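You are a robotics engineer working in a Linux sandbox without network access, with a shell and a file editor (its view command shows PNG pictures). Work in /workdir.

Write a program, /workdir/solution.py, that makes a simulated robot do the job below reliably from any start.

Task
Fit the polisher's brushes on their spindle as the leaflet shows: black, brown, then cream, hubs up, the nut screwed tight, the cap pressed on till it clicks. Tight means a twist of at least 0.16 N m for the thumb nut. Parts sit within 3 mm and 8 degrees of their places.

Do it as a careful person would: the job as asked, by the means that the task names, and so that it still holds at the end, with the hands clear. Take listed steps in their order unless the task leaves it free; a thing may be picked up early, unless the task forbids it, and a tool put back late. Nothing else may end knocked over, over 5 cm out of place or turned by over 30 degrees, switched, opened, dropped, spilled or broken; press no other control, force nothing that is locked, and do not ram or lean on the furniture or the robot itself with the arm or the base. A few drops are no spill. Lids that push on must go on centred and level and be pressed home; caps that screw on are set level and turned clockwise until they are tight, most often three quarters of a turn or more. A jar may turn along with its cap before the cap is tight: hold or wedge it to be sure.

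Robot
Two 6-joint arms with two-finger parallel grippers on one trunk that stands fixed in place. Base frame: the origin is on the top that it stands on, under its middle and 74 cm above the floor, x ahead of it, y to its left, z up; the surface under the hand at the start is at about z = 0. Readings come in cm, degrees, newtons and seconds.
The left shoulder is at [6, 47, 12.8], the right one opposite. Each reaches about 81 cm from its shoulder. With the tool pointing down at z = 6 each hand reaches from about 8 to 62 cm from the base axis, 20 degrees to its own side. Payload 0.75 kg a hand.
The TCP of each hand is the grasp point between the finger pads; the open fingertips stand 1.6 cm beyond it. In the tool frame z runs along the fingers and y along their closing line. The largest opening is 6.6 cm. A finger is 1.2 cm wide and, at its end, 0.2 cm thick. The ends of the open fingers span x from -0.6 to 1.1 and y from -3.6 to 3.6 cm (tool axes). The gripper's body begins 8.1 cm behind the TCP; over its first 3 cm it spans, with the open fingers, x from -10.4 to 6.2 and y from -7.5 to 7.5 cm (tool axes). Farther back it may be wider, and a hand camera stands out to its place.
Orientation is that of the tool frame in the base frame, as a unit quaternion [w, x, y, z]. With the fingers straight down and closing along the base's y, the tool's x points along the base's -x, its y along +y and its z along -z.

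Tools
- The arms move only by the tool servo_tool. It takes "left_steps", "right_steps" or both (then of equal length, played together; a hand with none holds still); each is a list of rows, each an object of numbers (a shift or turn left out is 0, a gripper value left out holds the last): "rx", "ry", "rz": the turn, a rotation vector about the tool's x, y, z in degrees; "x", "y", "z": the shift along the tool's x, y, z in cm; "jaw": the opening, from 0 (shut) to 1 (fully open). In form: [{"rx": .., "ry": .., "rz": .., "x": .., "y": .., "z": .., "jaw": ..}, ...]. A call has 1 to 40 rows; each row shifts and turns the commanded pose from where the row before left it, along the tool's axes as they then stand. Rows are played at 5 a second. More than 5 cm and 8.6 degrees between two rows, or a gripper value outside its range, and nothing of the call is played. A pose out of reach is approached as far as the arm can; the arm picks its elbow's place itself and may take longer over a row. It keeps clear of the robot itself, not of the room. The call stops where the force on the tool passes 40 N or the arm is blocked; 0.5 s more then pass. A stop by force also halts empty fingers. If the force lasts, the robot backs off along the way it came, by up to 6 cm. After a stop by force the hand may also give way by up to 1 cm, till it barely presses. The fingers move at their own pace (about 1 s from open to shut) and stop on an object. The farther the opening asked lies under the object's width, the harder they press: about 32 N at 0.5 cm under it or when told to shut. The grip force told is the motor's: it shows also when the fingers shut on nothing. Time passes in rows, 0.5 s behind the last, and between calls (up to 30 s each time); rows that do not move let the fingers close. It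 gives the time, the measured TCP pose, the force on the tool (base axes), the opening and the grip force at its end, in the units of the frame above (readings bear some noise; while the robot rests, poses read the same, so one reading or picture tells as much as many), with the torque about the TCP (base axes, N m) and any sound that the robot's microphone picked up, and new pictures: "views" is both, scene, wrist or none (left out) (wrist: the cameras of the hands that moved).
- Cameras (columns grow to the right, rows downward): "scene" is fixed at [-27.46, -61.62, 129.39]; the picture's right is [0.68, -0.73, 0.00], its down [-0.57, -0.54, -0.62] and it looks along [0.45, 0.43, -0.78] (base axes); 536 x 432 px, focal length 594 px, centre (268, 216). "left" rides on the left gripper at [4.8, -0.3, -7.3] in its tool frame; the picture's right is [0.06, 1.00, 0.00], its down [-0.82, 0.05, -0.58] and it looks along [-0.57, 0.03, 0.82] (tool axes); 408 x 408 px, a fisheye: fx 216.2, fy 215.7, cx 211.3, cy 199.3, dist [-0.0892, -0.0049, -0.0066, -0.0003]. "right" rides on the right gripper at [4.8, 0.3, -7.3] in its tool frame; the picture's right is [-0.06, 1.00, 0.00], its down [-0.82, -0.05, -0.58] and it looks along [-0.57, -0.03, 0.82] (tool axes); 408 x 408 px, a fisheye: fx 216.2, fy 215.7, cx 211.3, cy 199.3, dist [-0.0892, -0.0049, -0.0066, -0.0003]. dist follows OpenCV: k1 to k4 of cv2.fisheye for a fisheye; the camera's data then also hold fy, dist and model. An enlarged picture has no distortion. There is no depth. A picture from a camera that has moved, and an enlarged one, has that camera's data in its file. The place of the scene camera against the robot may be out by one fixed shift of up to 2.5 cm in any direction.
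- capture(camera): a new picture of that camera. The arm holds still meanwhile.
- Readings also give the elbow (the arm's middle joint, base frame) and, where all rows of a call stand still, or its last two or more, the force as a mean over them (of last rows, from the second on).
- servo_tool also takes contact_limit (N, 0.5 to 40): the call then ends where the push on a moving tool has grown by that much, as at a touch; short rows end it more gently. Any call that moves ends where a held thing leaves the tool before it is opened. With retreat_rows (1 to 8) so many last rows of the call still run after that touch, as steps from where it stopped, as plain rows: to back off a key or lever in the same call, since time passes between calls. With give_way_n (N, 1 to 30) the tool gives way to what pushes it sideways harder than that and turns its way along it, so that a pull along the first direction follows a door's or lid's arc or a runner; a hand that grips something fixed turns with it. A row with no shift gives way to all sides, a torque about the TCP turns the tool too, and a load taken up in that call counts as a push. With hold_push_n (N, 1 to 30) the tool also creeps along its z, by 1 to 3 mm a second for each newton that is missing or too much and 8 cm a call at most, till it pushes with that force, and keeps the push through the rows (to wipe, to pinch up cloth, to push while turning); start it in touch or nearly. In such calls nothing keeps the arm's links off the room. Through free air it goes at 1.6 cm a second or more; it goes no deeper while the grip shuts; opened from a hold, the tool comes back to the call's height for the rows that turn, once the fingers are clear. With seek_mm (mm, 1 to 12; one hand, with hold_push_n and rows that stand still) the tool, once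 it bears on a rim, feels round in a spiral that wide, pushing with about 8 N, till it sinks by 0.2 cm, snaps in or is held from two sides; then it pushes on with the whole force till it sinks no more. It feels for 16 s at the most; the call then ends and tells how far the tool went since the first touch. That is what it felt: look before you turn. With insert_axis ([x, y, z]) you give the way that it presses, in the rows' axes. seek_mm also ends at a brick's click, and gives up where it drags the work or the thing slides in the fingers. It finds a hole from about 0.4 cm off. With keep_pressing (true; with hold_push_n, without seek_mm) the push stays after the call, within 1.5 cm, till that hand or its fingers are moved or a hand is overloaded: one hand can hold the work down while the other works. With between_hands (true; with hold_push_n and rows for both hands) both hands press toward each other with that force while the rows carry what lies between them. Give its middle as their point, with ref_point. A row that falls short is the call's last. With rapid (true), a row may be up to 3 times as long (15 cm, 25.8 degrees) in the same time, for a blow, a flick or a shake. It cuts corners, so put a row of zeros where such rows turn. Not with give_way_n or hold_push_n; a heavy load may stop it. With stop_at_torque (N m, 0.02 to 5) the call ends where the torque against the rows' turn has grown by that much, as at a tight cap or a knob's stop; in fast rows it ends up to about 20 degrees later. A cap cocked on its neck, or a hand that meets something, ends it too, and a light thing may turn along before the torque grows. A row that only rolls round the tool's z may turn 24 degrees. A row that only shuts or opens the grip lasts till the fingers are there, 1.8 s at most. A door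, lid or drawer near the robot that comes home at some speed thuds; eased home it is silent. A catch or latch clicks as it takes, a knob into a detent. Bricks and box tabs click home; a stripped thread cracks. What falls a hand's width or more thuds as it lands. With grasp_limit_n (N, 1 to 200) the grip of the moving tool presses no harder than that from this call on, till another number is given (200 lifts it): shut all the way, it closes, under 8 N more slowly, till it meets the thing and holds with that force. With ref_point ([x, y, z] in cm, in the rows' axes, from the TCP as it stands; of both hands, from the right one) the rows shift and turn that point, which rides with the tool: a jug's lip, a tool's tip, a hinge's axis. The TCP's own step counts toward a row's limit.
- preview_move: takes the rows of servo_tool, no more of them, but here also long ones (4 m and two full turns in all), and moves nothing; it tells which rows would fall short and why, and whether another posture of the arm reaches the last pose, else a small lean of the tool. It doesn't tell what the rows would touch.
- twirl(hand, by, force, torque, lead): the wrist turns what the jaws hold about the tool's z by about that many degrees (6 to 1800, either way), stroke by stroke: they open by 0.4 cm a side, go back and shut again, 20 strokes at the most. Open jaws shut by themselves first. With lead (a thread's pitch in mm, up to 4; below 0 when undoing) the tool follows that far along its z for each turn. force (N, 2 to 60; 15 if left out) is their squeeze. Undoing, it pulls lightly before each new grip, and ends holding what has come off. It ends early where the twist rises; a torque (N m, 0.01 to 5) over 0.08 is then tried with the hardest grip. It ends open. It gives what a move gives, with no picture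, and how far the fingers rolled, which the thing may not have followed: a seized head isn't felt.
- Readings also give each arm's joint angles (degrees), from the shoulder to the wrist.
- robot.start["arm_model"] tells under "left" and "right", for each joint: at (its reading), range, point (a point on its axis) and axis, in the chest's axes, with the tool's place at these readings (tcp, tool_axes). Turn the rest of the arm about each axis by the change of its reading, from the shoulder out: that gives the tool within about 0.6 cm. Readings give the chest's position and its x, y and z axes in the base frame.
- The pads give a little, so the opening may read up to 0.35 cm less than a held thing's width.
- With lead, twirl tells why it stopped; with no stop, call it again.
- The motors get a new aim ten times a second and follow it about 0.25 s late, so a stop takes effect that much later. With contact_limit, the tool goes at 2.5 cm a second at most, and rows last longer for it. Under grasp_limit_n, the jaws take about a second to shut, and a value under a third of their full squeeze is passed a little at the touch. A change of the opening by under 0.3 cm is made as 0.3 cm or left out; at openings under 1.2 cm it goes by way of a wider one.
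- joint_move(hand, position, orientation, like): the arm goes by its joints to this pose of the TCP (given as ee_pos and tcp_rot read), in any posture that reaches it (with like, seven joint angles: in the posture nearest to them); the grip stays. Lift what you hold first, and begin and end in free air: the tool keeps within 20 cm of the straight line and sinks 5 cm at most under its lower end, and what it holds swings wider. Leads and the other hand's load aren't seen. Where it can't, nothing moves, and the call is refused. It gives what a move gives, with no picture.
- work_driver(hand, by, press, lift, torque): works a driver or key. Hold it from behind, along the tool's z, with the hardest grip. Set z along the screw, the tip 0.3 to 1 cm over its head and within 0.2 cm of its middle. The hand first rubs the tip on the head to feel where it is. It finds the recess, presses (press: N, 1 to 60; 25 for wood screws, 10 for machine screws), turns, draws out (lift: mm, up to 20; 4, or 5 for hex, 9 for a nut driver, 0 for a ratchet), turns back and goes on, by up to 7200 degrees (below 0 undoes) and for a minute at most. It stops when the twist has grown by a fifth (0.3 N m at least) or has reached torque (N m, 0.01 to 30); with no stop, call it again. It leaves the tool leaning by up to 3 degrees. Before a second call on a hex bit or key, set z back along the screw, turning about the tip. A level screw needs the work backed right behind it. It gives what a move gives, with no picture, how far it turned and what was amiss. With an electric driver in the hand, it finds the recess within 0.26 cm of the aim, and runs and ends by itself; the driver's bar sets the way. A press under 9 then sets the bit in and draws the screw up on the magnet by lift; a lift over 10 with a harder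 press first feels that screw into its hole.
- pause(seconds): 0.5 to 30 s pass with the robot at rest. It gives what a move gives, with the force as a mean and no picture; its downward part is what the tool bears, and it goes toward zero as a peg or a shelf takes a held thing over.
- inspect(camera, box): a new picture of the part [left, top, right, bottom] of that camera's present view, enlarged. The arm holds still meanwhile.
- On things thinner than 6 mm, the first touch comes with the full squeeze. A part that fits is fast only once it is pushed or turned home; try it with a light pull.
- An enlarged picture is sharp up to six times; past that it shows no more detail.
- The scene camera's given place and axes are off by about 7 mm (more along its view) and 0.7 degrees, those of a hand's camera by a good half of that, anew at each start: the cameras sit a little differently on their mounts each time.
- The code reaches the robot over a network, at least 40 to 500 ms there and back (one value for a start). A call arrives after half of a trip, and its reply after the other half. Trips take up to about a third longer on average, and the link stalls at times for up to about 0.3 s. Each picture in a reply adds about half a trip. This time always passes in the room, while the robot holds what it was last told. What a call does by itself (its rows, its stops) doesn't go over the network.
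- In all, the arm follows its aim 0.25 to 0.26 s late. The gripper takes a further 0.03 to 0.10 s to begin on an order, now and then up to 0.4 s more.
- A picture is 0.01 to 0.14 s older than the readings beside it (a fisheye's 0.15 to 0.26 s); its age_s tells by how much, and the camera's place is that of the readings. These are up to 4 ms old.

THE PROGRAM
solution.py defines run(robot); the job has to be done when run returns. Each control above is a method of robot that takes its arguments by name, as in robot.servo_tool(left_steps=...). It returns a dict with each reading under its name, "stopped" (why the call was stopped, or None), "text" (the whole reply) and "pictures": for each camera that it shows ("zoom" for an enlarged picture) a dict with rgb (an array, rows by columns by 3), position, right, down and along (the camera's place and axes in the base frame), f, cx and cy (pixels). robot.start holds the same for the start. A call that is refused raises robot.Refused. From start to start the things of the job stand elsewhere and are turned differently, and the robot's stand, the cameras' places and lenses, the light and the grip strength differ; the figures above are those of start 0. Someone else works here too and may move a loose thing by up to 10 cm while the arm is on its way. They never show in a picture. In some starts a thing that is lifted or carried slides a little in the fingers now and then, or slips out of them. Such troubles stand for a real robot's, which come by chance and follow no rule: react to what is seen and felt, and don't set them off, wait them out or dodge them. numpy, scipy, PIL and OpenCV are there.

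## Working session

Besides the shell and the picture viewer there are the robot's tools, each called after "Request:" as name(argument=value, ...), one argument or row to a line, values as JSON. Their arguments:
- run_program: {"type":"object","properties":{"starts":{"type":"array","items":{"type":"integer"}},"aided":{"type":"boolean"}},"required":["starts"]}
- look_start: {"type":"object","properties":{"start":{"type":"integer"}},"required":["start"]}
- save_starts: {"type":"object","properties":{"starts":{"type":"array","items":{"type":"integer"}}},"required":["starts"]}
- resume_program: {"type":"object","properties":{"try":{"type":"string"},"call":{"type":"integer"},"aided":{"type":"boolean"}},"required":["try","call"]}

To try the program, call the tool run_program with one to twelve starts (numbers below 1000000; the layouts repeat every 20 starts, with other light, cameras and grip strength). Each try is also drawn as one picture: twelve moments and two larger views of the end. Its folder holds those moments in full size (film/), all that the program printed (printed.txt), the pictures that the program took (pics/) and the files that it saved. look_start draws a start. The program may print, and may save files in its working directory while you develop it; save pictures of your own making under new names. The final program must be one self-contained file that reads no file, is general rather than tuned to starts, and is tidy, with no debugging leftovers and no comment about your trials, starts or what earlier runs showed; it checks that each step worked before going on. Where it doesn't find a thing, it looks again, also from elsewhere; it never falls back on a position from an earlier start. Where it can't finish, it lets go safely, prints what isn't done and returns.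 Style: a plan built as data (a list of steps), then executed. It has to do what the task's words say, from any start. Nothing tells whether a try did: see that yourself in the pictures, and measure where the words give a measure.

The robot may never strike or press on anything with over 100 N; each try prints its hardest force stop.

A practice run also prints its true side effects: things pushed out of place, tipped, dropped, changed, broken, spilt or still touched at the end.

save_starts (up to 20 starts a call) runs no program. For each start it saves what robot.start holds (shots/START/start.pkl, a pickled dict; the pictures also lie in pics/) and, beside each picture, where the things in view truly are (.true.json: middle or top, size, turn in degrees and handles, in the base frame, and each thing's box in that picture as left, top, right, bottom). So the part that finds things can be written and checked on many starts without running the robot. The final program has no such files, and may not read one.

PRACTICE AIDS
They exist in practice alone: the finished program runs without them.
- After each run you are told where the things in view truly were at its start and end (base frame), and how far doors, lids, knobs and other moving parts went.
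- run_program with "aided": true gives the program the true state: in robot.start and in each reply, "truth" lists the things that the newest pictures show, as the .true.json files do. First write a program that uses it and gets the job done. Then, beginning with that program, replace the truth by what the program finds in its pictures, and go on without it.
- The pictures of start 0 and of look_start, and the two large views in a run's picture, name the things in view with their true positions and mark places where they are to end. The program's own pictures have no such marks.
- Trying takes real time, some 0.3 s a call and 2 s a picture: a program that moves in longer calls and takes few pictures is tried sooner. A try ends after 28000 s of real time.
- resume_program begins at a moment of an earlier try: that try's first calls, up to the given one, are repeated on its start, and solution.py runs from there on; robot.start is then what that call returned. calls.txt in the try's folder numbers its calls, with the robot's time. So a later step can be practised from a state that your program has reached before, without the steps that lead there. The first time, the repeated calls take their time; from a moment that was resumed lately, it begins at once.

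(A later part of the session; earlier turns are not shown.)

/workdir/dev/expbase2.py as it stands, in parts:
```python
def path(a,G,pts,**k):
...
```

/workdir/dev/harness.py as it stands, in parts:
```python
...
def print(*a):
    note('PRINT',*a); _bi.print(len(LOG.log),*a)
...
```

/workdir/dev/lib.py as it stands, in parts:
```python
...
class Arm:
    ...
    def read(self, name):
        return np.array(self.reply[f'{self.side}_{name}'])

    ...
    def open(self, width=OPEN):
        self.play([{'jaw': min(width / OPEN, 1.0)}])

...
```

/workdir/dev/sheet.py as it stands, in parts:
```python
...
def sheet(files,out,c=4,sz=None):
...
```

Request:
run_program(
  starts=[300,301,302,303,304,305,306,307,308,309],
  aided=false,
)

```text
start 300: the program ran to its end; ended at 1268 s after 742 calls; force stops 0; side effects: none; picture: runs/039_start300/film.png
truly, at the start (base frame, cm): brush flange middle [15.5, 7.2, 0.5], turned 165.0 degrees; wheel brush middle [54.2, 12.6, 1.8], turned -71.0 degrees; spacer ring middle [43.5, 22.8, 0.6], turned 107.0 degrees; wheel brush middle [41.7, -16.9, 1.8], turned -144.0 degrees; spacer ring middle [54.2, -2.3, 0.6], turned 39.0 degrees; wheel brush middle [39.8, 37.0, 1.8], turned -168.0 degrees; brush flange middle [44.8, -29.4, 0.5], turned 19.0 degrees; ball bearing middle [16.0, -2.0, 0.5], turned 19.0 degrees; thumb nut middle [25.8, 21.1, 0.7], turned -137.0 degrees; end cap middle [29.6, 1.4, 0.8], turned 84.0 degrees
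truly, at the end (base frame, cm): wheel brush middle [35.8, 1.0, 5.7], turned -88.0 degrees; spacer ring middle [35.8, 1.0, 12.9], turned 90.0 degrees; wheel brush middle [35.8, 1.0, 10.5], turned -149.0 degrees; spacer ring middle [35.8, 1.0, 8.1], turned 28.0 degrees; wheel brush middle [35.8, 1.0, 15.3], turned 149.0 degrees; brush flange middle [35.8, 1.0, 17.5], turned 92.0 degrees; ball bearing middle [35.8, 1.0, 18.4], turned 49.0 degrees; thumb nut middle [35.8, 1.0, 19.7], turned -127.0 degrees; end cap middle [35.8, 1.0, 21.6], turned 23.0 degrees
Mishap: the cream brush is not in the fingers.
All steps are done.

start 301: the program ran to its end; ended at 1069 s after 699 calls; force stops 0; side effects: none; picture: runs/039_start301/film.png
truly, at the start (base frame, cm): brush flange middle [35.0, 24.8, 0.5], turned -35.0 degrees; wheel brush middle [20.7, 1.1, 1.8], turned -9.0 degrees; spacer ring middle [46.5, 4.0, 0.6], turned 164.0 degrees; wheel brush middle [26.1, -20.8, 1.8], turned 38.0 degrees; spacer ring middle [13.3, -14.2, 0.6], turned -119.0 degrees; wheel brush middle [15.2, 24.1, 1.8], turned 117.0 degrees; brush flange middle [38.4, -1.8, 0.5], turned -52.0 degrees; ball bearing middle [48.9, -1.7, 0.5], turned -22.0 degrees; thumb nut middle [43.3, -13.6, 0.7], turned -146.0 degrees; end cap middle [36.7, 5.7, 0.8], turned -14.0 degrees
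truly, at the end (base frame, cm): brush flange middle [30.8, 1.0, 17.5], turned -30.0 degrees; wheel brush middle [30.8, 1.0, 5.7], turned 31.0 degrees; wheel brush middle [30.8, 1.0, 10.5], turned 29.0 degrees; wheel brush middle [30.8, 1.0, 15.3], turned 150.0 degrees; ball bearing middle [30.8, 1.0, 18.4], turned -13.0 degrees; thumb nut middle [30.8, 1.0, 19.7], turned 178.0 degrees; end cap middle [30.8, 1.0, 21.6], turned 123.0 degrees
Mishap: the brown brush lies askew in the fingers.
All steps are done.

start 302: the program ran to its end; ended at 1297 s after 718 calls; force stops 0; side effects: none; picture: runs/039_start302/film.png
truly, at the start (base frame, cm): brush flange middle [26.3, 30.9, 0.5], turned -127.0 degrees; wheel brush middle [44.8, 30.7, 1.8], turned -104.0 degrees; spacer ring middle [23.8, 6.4, 0.6], turned 144.0 degrees; wheel brush middle [28.9, -18.0, 1.8], turned 11.0 degrees; spacer ring middle [47.1, 8.4, 0.6], turned -34.0 degrees; wheel brush middle [14.2, 20.8, 1.8], turned 88.0 degrees; brush flange middle [46.9, -35.7, 0.5], turned -14.0 degrees; ball bearing middle [25.9, -8.1, 0.5], turned 90.0 degrees; thumb nut middle [39.8, -9.0, 0.7], turned 102.0 degrees; end cap middle [46.2, -2.4, 0.8], turned 42.0 degrees
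truly, at the end (base frame, cm): wheel brush middle [35.8, 1.0, 5.7], turned -151.0 degrees; spacer ring middle [35.8, 1.0, 8.1], turned 148.0 degrees; wheel brush middle [35.8, 1.0, 10.5], turned 29.0 degrees; spacer ring middle [35.8, 1.0, 12.9], turned -29.0 degrees; wheel brush middle [35.8, 1.0, 15.3], turned 92.0 degrees; brush flange middle [35.8, 1.0, 17.5], turned 89.0 degrees; ball bearing middle [35.8, 1.0, 18.4], turned 71.0 degrees; thumb nut middle [35.8, 1.0, 19.7], turned -34.0 degrees; end cap middle [35.8, 1.0, 21.6], turned 74.0 degrees
Mishap: stopped in row 4 (left hand): the held thing left the tool; the commanded pose is now the measured one.
All steps are done.

start 303: the program ran to its end; ended at 1086 s after 650 calls; force stops 0; side effects: none; picture: runs/039_start303/film.png
truly, at the start (base frame, cm): brush flange middle [14.9, 29.2, 0.5], turned -46.0 degrees; wheel brush middle [43.6, 30.5, 1.8], turned 117.0 degrees; spacer ring middle [31.0, 33.2, 0.6], turned -11.0 degrees; wheel brush middle [50.3, 3.3, 1.8], turned -52.0 degrees; spacer ring middle [30.6, -30.9, 0.6], turned -26.0 degrees; wheel brush middle [10.2, 14.8, 1.8], turned -65.0 degrees; brush flange middle [32.9, -2.1, 0.5], turned 15.0 degrees; ball bearing middle [28.3, 8.9, 0.5], turned 3.0 degrees; thumb nut middle [18.6, -6.0, 0.7], turned -41.0 degrees; end cap middle [23.6, 2.3, 0.8], turned 179.0 degrees
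truly, at the end (base frame, cm): brush flange middle [35.8, 11.0, 17.5], turned -90.0 degrees; wheel brush middle [35.8, 11.0, 5.7], turned 89.0 degrees; spacer ring middle [35.8, 11.0, 8.1], turned -27.0 degrees; wheel brush middle [35.8, 11.0, 10.5], turned -30.0 degrees; spacer ring middle [35.8, 11.0, 12.9], turned 30.0 degrees; wheel brush middle [35.8, 11.0, 15.3], turned -31.0 degrees; ball bearing middle [35.8, 11.0, 18.4], turned -2.0 degrees; thumb nut middle [35.8, 11.0, 19.7], turned -13.0 degrees; end cap middle [35.8, 11.0, 21.6], turned -160.0 degrees
All steps are done.

start 304: the program ran to its end; ended at 1539 s after 916 calls; force stops 0; side effects: none; picture: runs/039_start304/film.png
truly, at the start (base frame, cm): brush flange middle [20.3, 7.3, 0.5], turned -36.0 degrees; wheel brush middle [50.8, 25.4, 1.8], turned 107.0 degrees; spacer ring middle [39.0, 28.6, 0.6], turned 103.0 degrees; wheel brush middle [41.4, -7.3, 1.8], turned 119.0 degrees; spacer ring middle [29.7, 3.0, 0.6], turned 134.0 degrees; wheel brush middle [49.2, 47.5, 1.8], turned 73.0 degrees; brush flange middle [38.8, -20.5, 0.5], turned 117.0 degrees; ball bearing middle [12.6, 24.4, 0.5], turned -163.0 degrees; thumb nut middle [47.7, 9.2, 0.7], turned 49.0 degrees; end cap middle [33.8, 26.2, 0.8], turned 35.0 degrees
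truly, at the end (base frame, cm): wheel brush middle [30.8, 16.0, 5.7], turned 90.0 degrees; spacer ring middle [30.8, 16.0, 12.9], turned 91.0 degrees; wheel brush middle [30.8, 16.0, 10.5], turned 31.0 degrees; spacer ring middle [30.8, 16.0, 8.1], turned 86.0 degrees; wheel brush middle [30.8, 16.0, 15.3], turned 31.0 degrees; brush flange middle [30.8, 16.0, 17.5], turned -149.0 degrees; ball bearing middle [30.8, 16.0, 18.4], turned -157.0 degrees; thumb nut middle [30.8, 16.0, 19.7], turned 79.0 degrees; end cap middle [30.8, 16.0, 21.6], turned 69.0 degrees
Mishap: stopped in row 8 (left hand): the held thing left the tool; the commanded pose is now the measured one.
Mishap: stopped in row 5 (left hand): the held thing left the tool; the commanded pose is now the measured one.
Mishap: stopped in row 5 (left hand): the held thing left the tool; the commanded pose is now the measured one.
Mishap: stopped in row 5 (left hand): the held thing left the tool; the commanded pose is now the measured one.
All steps are done.

start 305: the program ran to its end; ended at 1128 s after 657 calls; force stops 1, the hardest at 46 N; side effects: none; picture: runs/039_start305/film.png
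truly, at the start (base frame, cm): brush flange middle [31.8, -3.7, 0.5], turned -5.0 degrees; wheel brush middle [42.0, 3.5, 1.8], turned -173.0 degrees; spacer ring middle [12.8, 20.5, 0.6], turned 143.0 degrees; wheel brush middle [48.8, -10.3, 1.8], turned -92.0 degrees; spacer ring middle [37.1, -15.3, 0.6], turned 66.0 degrees; wheel brush middle [25.1, 46.8, 1.8], turned -169.0 degrees; brush flange middle [23.2, -21.9, 0.5], turned 7.0 degrees; ball bearing middle [16.4, -6.7, 0.5], turned -156.0 degrees; thumb nut middle [26.1, 19.7, 0.7], turned 82.0 degrees; end cap middle [18.5, -12.0, 0.8], turned 91.0 degrees
truly, at the end (base frame, cm): wheel brush middle [30.8, 6.0, 5.7], turned -150.0 degrees; wheel brush middle [30.8, 6.0, 10.5], turned -92.0 degrees; wheel brush middle [30.8, 6.0, 15.3], turned -150.0 degrees; brush flange middle [30.8, 6.0, 17.5], turned 29.0 degrees; ball bearing middle [30.8, 6.0, 18.4], turned -137.0 degrees; thumb nut middle [30.8, 6.0, 19.7], turned 101.0 degrees; end cap middle [30.8, 6.0, 21.6], turned 101.0 degrees
All steps are done.

start 306: the program ran to its end; ended at 1224 s after 812 calls; force stops 0; side effects: none; picture: runs/039_start306/film.png
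truly, at the start (base frame, cm): brush flange middle [17.5, 20.5, 0.5], turned 147.0 degrees; wheel brush middle [41.7, 25.0, 1.8], turned -22.0 degrees; spacer ring middle [3.5, 19.4, 0.6], turned -124.0 degrees; wheel brush middle [50.5, 9.4, 1.8], turned -70.0 degrees; spacer ring middle [32.7, -1.5, 0.6], turned 53.0 degrees; wheel brush middle [27.4, 45.7, 1.8], turned -163.0 degrees; brush flange middle [29.6, 21.3, 0.5], turned 62.0 degrees; ball bearing middle [22.1, -23.4, 0.5], turned 57.0 degrees; thumb nut middle [20.2, -8.9, 0.7], turned -129.0 degrees; end cap middle [14.2, 32.8, 0.8], turned -112.0 degrees
truly, at the end (base frame, cm): brush flange middle [30.8, 11.0, 17.5], turned 150.0 degrees; wheel brush middle [30.8, 11.0, 5.7], turned -29.0 degrees; wheel brush middle [30.8, 11.0, 10.5], turned -91.0 degrees; spacer ring middle [30.8, 11.0, 8.1], turned -29.0 degrees; wheel brush middle [30.8, 11.0, 15.3], turned 152.0 degrees; ball bearing middle [30.8, 11.0, 18.4], turned 76.0 degrees; thumb nut middle [30.8, 11.0, 19.7], turned -123.0 degrees; end cap middle [30.8, 11.0, 21.6], turned -92.0 degrees
Mishap: stopped in row 6 (left hand): the held thing left the tool; the commanded pose is now the measured one.
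Mishap: stopped in row 4 (left hand): the held thing left the tool; the commanded pose is now the measured one.
Mishap: a pose is out of reach.
All steps are done.

start 307: the program ran to its end; ended at 942 s after 656 calls; force stops 2, the hardest at 52 N; side effects: none; picture: runs/039_start307/film.png
truly, at the start (base frame, cm): brush flange middle [23.7, 9.6, 0.5], turned -81.0 degrees; wheel brush middle [42.0, 29.0, 1.8], turned -38.0 degrees; spacer ring middle [17.4, 27.3, 0.6], turned -111.0 degrees; wheel brush middle [50.5, 0.5, 1.8], turned 17.0 degrees; spacer ring middle [30.3, -21.4, 0.6], turned -38.0 degrees; wheel brush middle [37.4, 49.6, 1.8], turned -58.0 degrees; brush flange middle [11.1, 1.1, 0.5], turned -78.0 degrees; ball bearing middle [36.2, -16.5, 0.5], turned -47.0 degrees; thumb nut middle [16.5, 18.1, 0.7], turned 41.0 degrees; end cap middle [47.1, 9.8, 0.8], turned 52.0 degrees
truly, at the end (base frame, cm): wheel brush middle [35.8, 11.0, 5.7], turned -93.0 degrees; wheel brush middle [35.8, 11.0, 10.5], turned 29.0 degrees; wheel brush middle [35.8, 11.0, 15.3], turned -90.0 degrees; brush flange middle [35.8, 11.0, 17.5], turned -27.0 degrees; ball bearing middle [35.8, 11.0, 18.4], turned -39.0 degrees; thumb nut middle [35.8, 11.0, 19.7], turned 89.0 degrees; end cap middle [35.8, 11.0, 21.6], turned 118.0 degrees
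Mishap: stopped in row 5 (left hand): the force on the tool passed its limit at 52 N (the readings are from after the stop); the commanded pose is now the measured one.
All steps are done.

start 308: the program ran to its end; ended at 1136 s after 740 calls; force stops 0; side effects: none; picture: runs/039_start308/film.png
truly, at the start (base frame, cm): brush flange middle [48.2, 5.4, 0.5], turned 94.0 degrees; wheel brush middle [52.9, 23.6, 1.8], turned -14.0 degrees; spacer ring middle [23.5, 9.5, 0.6], turned 70.0 degrees; wheel brush middle [26.1, -28.0, 1.8], turned -33.0 degrees; spacer ring middle [45.0, -1.5, 0.6], turned 171.0 degrees; wheel brush middle [32.8, 20.1, 1.8], turned 111.0 degrees; brush flange middle [22.9, 2.8, 0.5], turned 173.0 degrees; ball bearing middle [34.0, -8.9, 0.5], turned 15.0 degrees; thumb nut middle [20.7, -6.6, 0.7], turned -101.0 degrees; end cap middle [28.1, -10.6, 0.8], turned -41.0 degrees; leaflet middle [62.3, -34.4, 13.3], turned -102.0 degrees
truly, at the end (base frame, cm): brush flange middle [30.8, 1.0, 17.5], turned 90.0 degrees; wheel brush middle [30.8, 1.0, 5.7], turned -35.0 degrees; spacer ring middle [30.8, 1.0, 8.1], turned 86.0 degrees; wheel brush middle [30.8, 1.0, 10.5], turned 31.0 degrees; spacer ring middle [30.8, 1.0, 12.9], turned -150.0 degrees; wheel brush middle [30.8, 1.0, 15.3], turned 91.0 degrees; brush flange middle [30.8, 1.0, 3.5], turned 148.0 degrees; ball bearing middle [30.8, 1.0, 18.4], turned -52.0 degrees; thumb nut middle [30.8, 1.0, 19.7], turned -164.0 degrees; end cap middle [30.8, 1.0, 21.6], turned -49.0 degrees; leaflet middle [62.3, -34.4, 13.3], turned -102.0 degrees
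Mishap: the thumb nut is not in the fingers.
Mishap: stopped in row 4 (left hand): the held thing left the tool; the commanded pose is now the measured one.
All steps are done.

start 309: the program ran to its end; ended at 1183 s after 716 calls; force stops 0; side effects: none; picture: runs/039_start309/film.png
truly, at the start (base frame, cm): brush flange middle [23.0, -2.1, 0.5], turned 37.0 degrees; wheel brush middle [40.9, 15.7, 1.8], turned -155.0 degrees; spacer ring middle [28.5, 21.8, 0.6], turned 32.0 degrees; wheel brush middle [46.8, -28.0, 1.8], turned -63.0 degrees; spacer ring middle [14.5, 0.0, 0.6], turned 58.0 degrees; wheel brush middle [22.9, 38.4, 1.8], turned 39.0 degrees; brush flange middle [25.3, -28.6, 0.5], turned -89.0 degrees; ball bearing middle [25.5, 12.3, 0.5], turned -23.0 degrees; thumb nut middle [44.1, -12.3, 0.7], turned 8.0 degrees; end cap middle [57.0, 21.3, 0.8], turned 149.0 degrees
truly, at the end (base frame, cm): wheel brush middle [35.8, 1.0, 5.7], turned -150.0 degrees; wheel brush middle [35.8, 1.0, 10.5], turned 29.0 degrees; wheel brush middle [35.8, 1.0, 15.3], turned 28.0 degrees; brush flange middle [35.8, 1.0, 17.5], turned -31.0 degrees; ball bearing middle [35.8, 1.0, 18.4], turned -9.0 degrees; thumb nut middle [35.8, 1.0, 19.7], turned 22.0 degrees; end cap middle [35.8, 1.0, 21.6], turned 117.0 degrees
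Mishap: the spacer is not in the fingers.
All steps are done.
```

```bash
cd /workdir && ls runs/039_start307 runs/039_start307/film; ls runs/039_start307/pics | wc -l; ls runs/039_start307/pics | tail -4; grep -v "s servo_tool$\|s inspect$\|s capture$\|s joint_move$\|s preview_move$" runs/039_start307/calls.txt runs/039_start305/calls.txt | cut -c1-220; cat runs/039_start307/printed.txt
```

```text
runs/039_start307:
calls.txt
film
film.png
pics
printed.txt
solution.py

runs/039_start307/film:
00_0s.png
01_39s.png
02_82s.png
03_120s.png
04_168s.png
05_236s.png
06_294s.png
07_407s.png
08_559s.png
09_736s.png
10_817s.png
11_942s.png
160
683_zoom.json
683_zoom.png
689_zoom.json
689_zoom.png
Mishap: stopped in row 5 (left hand): the force on the tool passed its limit at 52 N (the readings are from after the stop); the commanded pose is now the measured one.
All steps are done.
```

View /workdir/runs/039_start307/film.png

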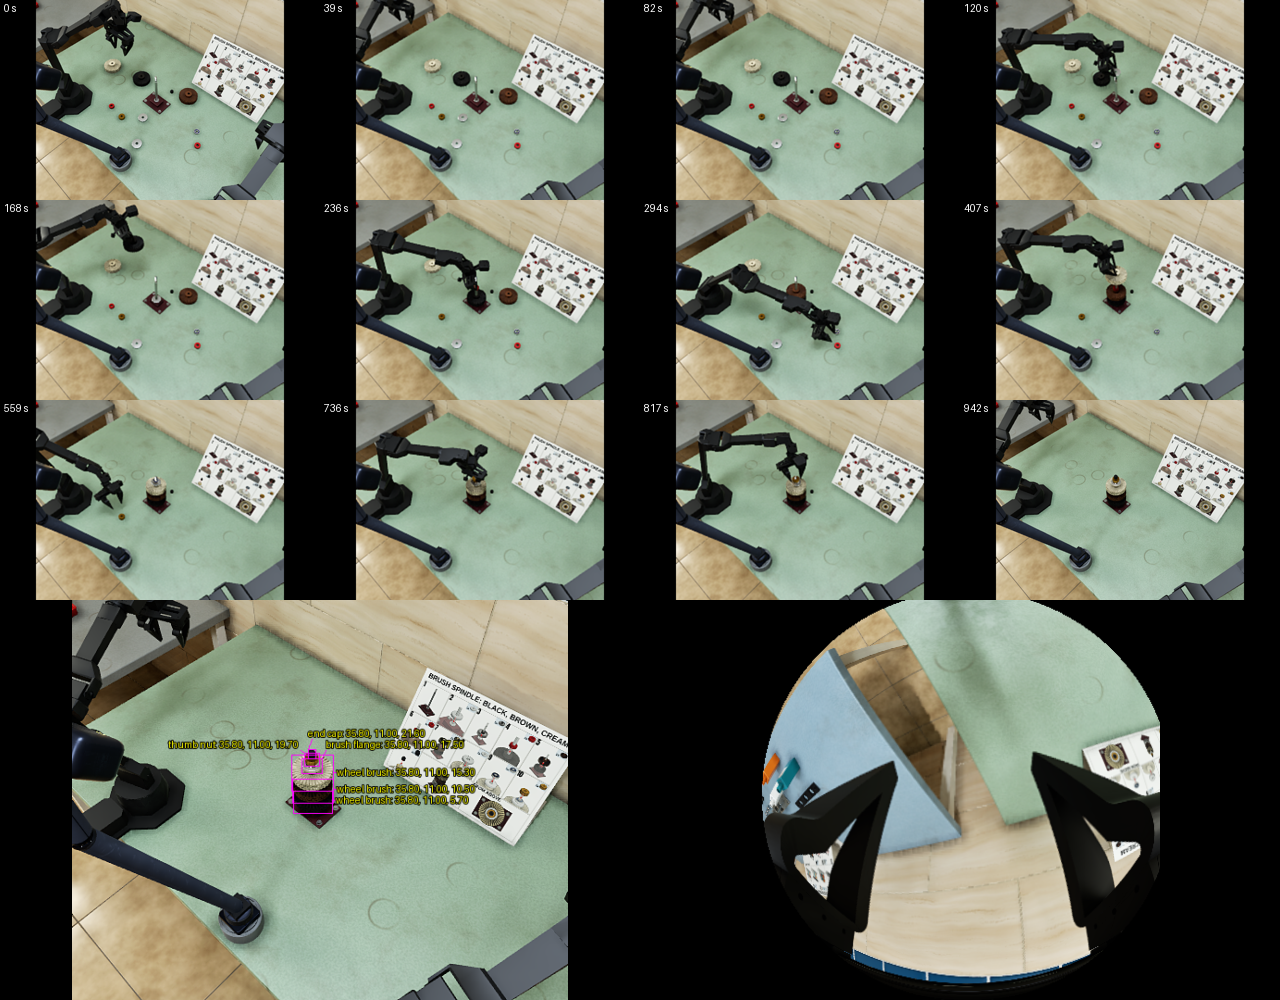

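```bash
cd /workdir && cat > dev/ends.py <<'E'
import sys,glob,json,numpy as np,cv2
from PIL import Image
sys.path.insert(0,'dev'); from sheet import sheet
items=[];z=[]
for d in sorted(glob.glob(f'runs/{int(sys.argv[1]):03d}_start*')):
    im=np.array(Image.open(sorted(glob.glob(d+'/film/*.png'))[-1]).convert('RGB')).astype(int); h,w=im.shape[:2]
    r,g,b=np.moveaxis(im,-1,0); m=((r>1.5*g)&(r>35)&(r<150)&(b>0.7*g)).astype(np.float32); m[:h//5]=0; m[:,:w//4]=0; m[:,-w//4:]=0; m[-h//4:]=0
    y,x=np.unravel_index(cv2.GaussianBlur(m,(0,0),9).argmax(),m.shape)
    items.append((d[-3:],cv2.resize(im[max(y-75,0):y+35,x-55:x+55].astype(np.uint8),(300,300),interpolation=cv2.INTER_CUBIC)))
sheet(items,'dev/s.png',5)
E
python3 dev/ends.py 39; python3 - <<'E'
import itertools
L=[l.split() for l in open('/workdir/runs/039_start307/calls.txt') if l[0].isdigit()]
s=''
for k,g in itertools.groupby(L,key=lambda l:l[3]):
    g=list(g); s+={'servo_tool':f's{len(g)}','inspect':'I'*len(g),'capture':'C','joint_move':f'\n[{g[0][0]}]J','preview_move':'p'}.get(k,k)+' '
print(s)
E
```

```text
[1]J s1 
[4]J s2 C s1 C s1 C s1 C s1 C s1 C s1 C s1 
[21]J s2 C s1 C s1 C s1 C s1 C s1 C s1 C s1 
[38]J s2 I s1 I s1 I s1 I s1 I p s1 
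[52]J s2 C I s8 I s12 I s16 I p s1 
[98]J s2 C I s8 I s7 I s8 I p s1 
[131]J s2 C I s9 I s8 I s13 I p s1 
[171]J s2 C I s8 I s10 I s10 I p s1 
[211]J s2 C I s10 I s7 p s1 
[236]J s2 C I s8 I s9 I s17 I p s1 
[280]J s2 C I s8 I s6 I s9 
[310]J s2 I p s1 
[316]J s2 C I s8 I s5 I s10 I p s1 
[349]J s2 C I s10 I s11 I s12 I s1 
[391]J s2 I s21 I p s1 
[419]J s2 C I s8 I s10 I s8 I s8 I s1 
[463]J s132 I p s1 
[599]J s2 C I s8 I s9 I s8 I s1 
[633]J s2 I s20 
```

View /workdir/dev/s.png

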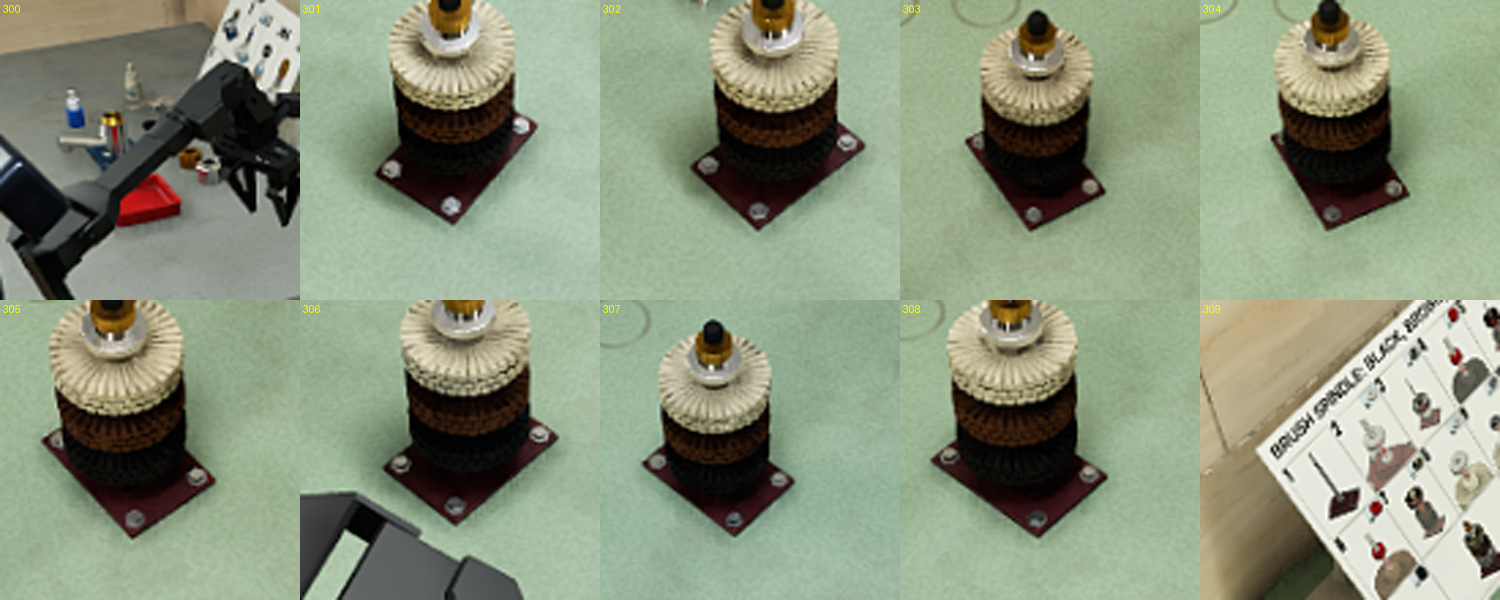

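```bash
cd /workdir && python3 - <<'E'
import sys,glob
sys.path.insert(0,'dev'); from sheet import sheet
sheet([sorted(glob.glob(f'runs/039_start{s}/film/*.png'))[-1] for s in (300,309)],'dev/s.png',2)
E
sed -n '297,311p' runs/039_start307/calls.txt | tr '\n' ';'; cp solution.py bak/final_039.py; cat > solution.py <<'E'
def run(robot):
    s = robot.start
    print(s.get('stopped'))
    print({k: v for k, v in s.items() if k.startswith('left')})
    r = robot.capture(camera='left'); r = robot.capture(camera='scene')
    print([(t['name'], t['centre'], t['yaw'], t['tilt']) for t in r.get('truth') or [] if 'brush' in t['name']])
E
```

```text
297 406.0 s servo_tool;298 407.1 s servo_tool;299 408.0 s servo_tool;300 408.1 s inspect;301 409.8 s servo_tool;302 410.8 s servo_tool;303 411.7 s servo_tool;304 412.7 s servo_tool;305 414.2 s servo_tool;306 414.9 s servo_tool;307 415.9 s servo_tool;308 417.2 s servo_tool;309 419.6 s servo_tool;310 420.4 s joint_move;311 421.3 s servo_tool;
```

View /workdir/dev/s.png

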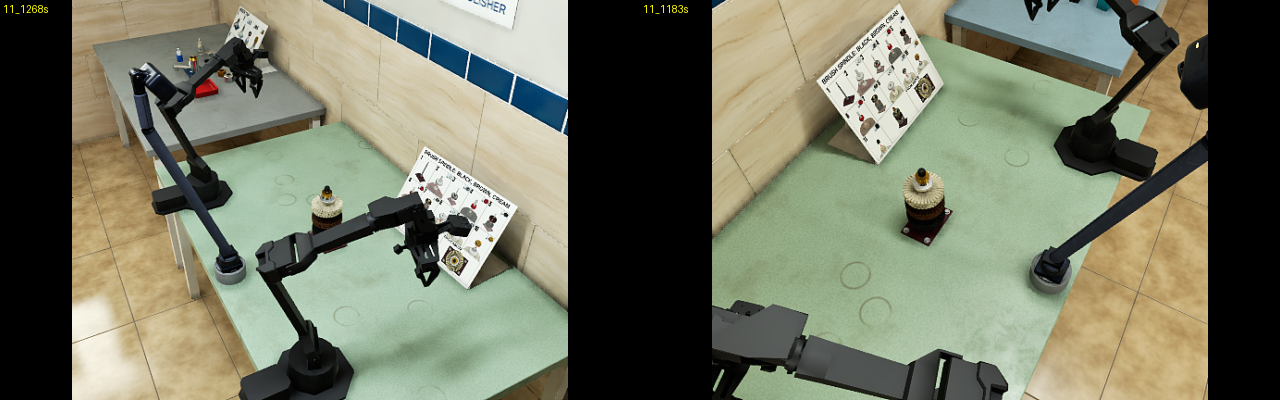

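```bash
cd /workdir && cp bak/final_039.py solution.py && md5sum solution.py && wc -l solution.py && python3 -c "import ast;ast.parse(open('solution.py').read());print('ok')" && ls
```

```text
4a53a5dcd5d28b84b3d866ce93b0edaf  solution.py
1657 solution.py
ok
bak
dev
pics
runs
shots
solution.py
src
start0
```

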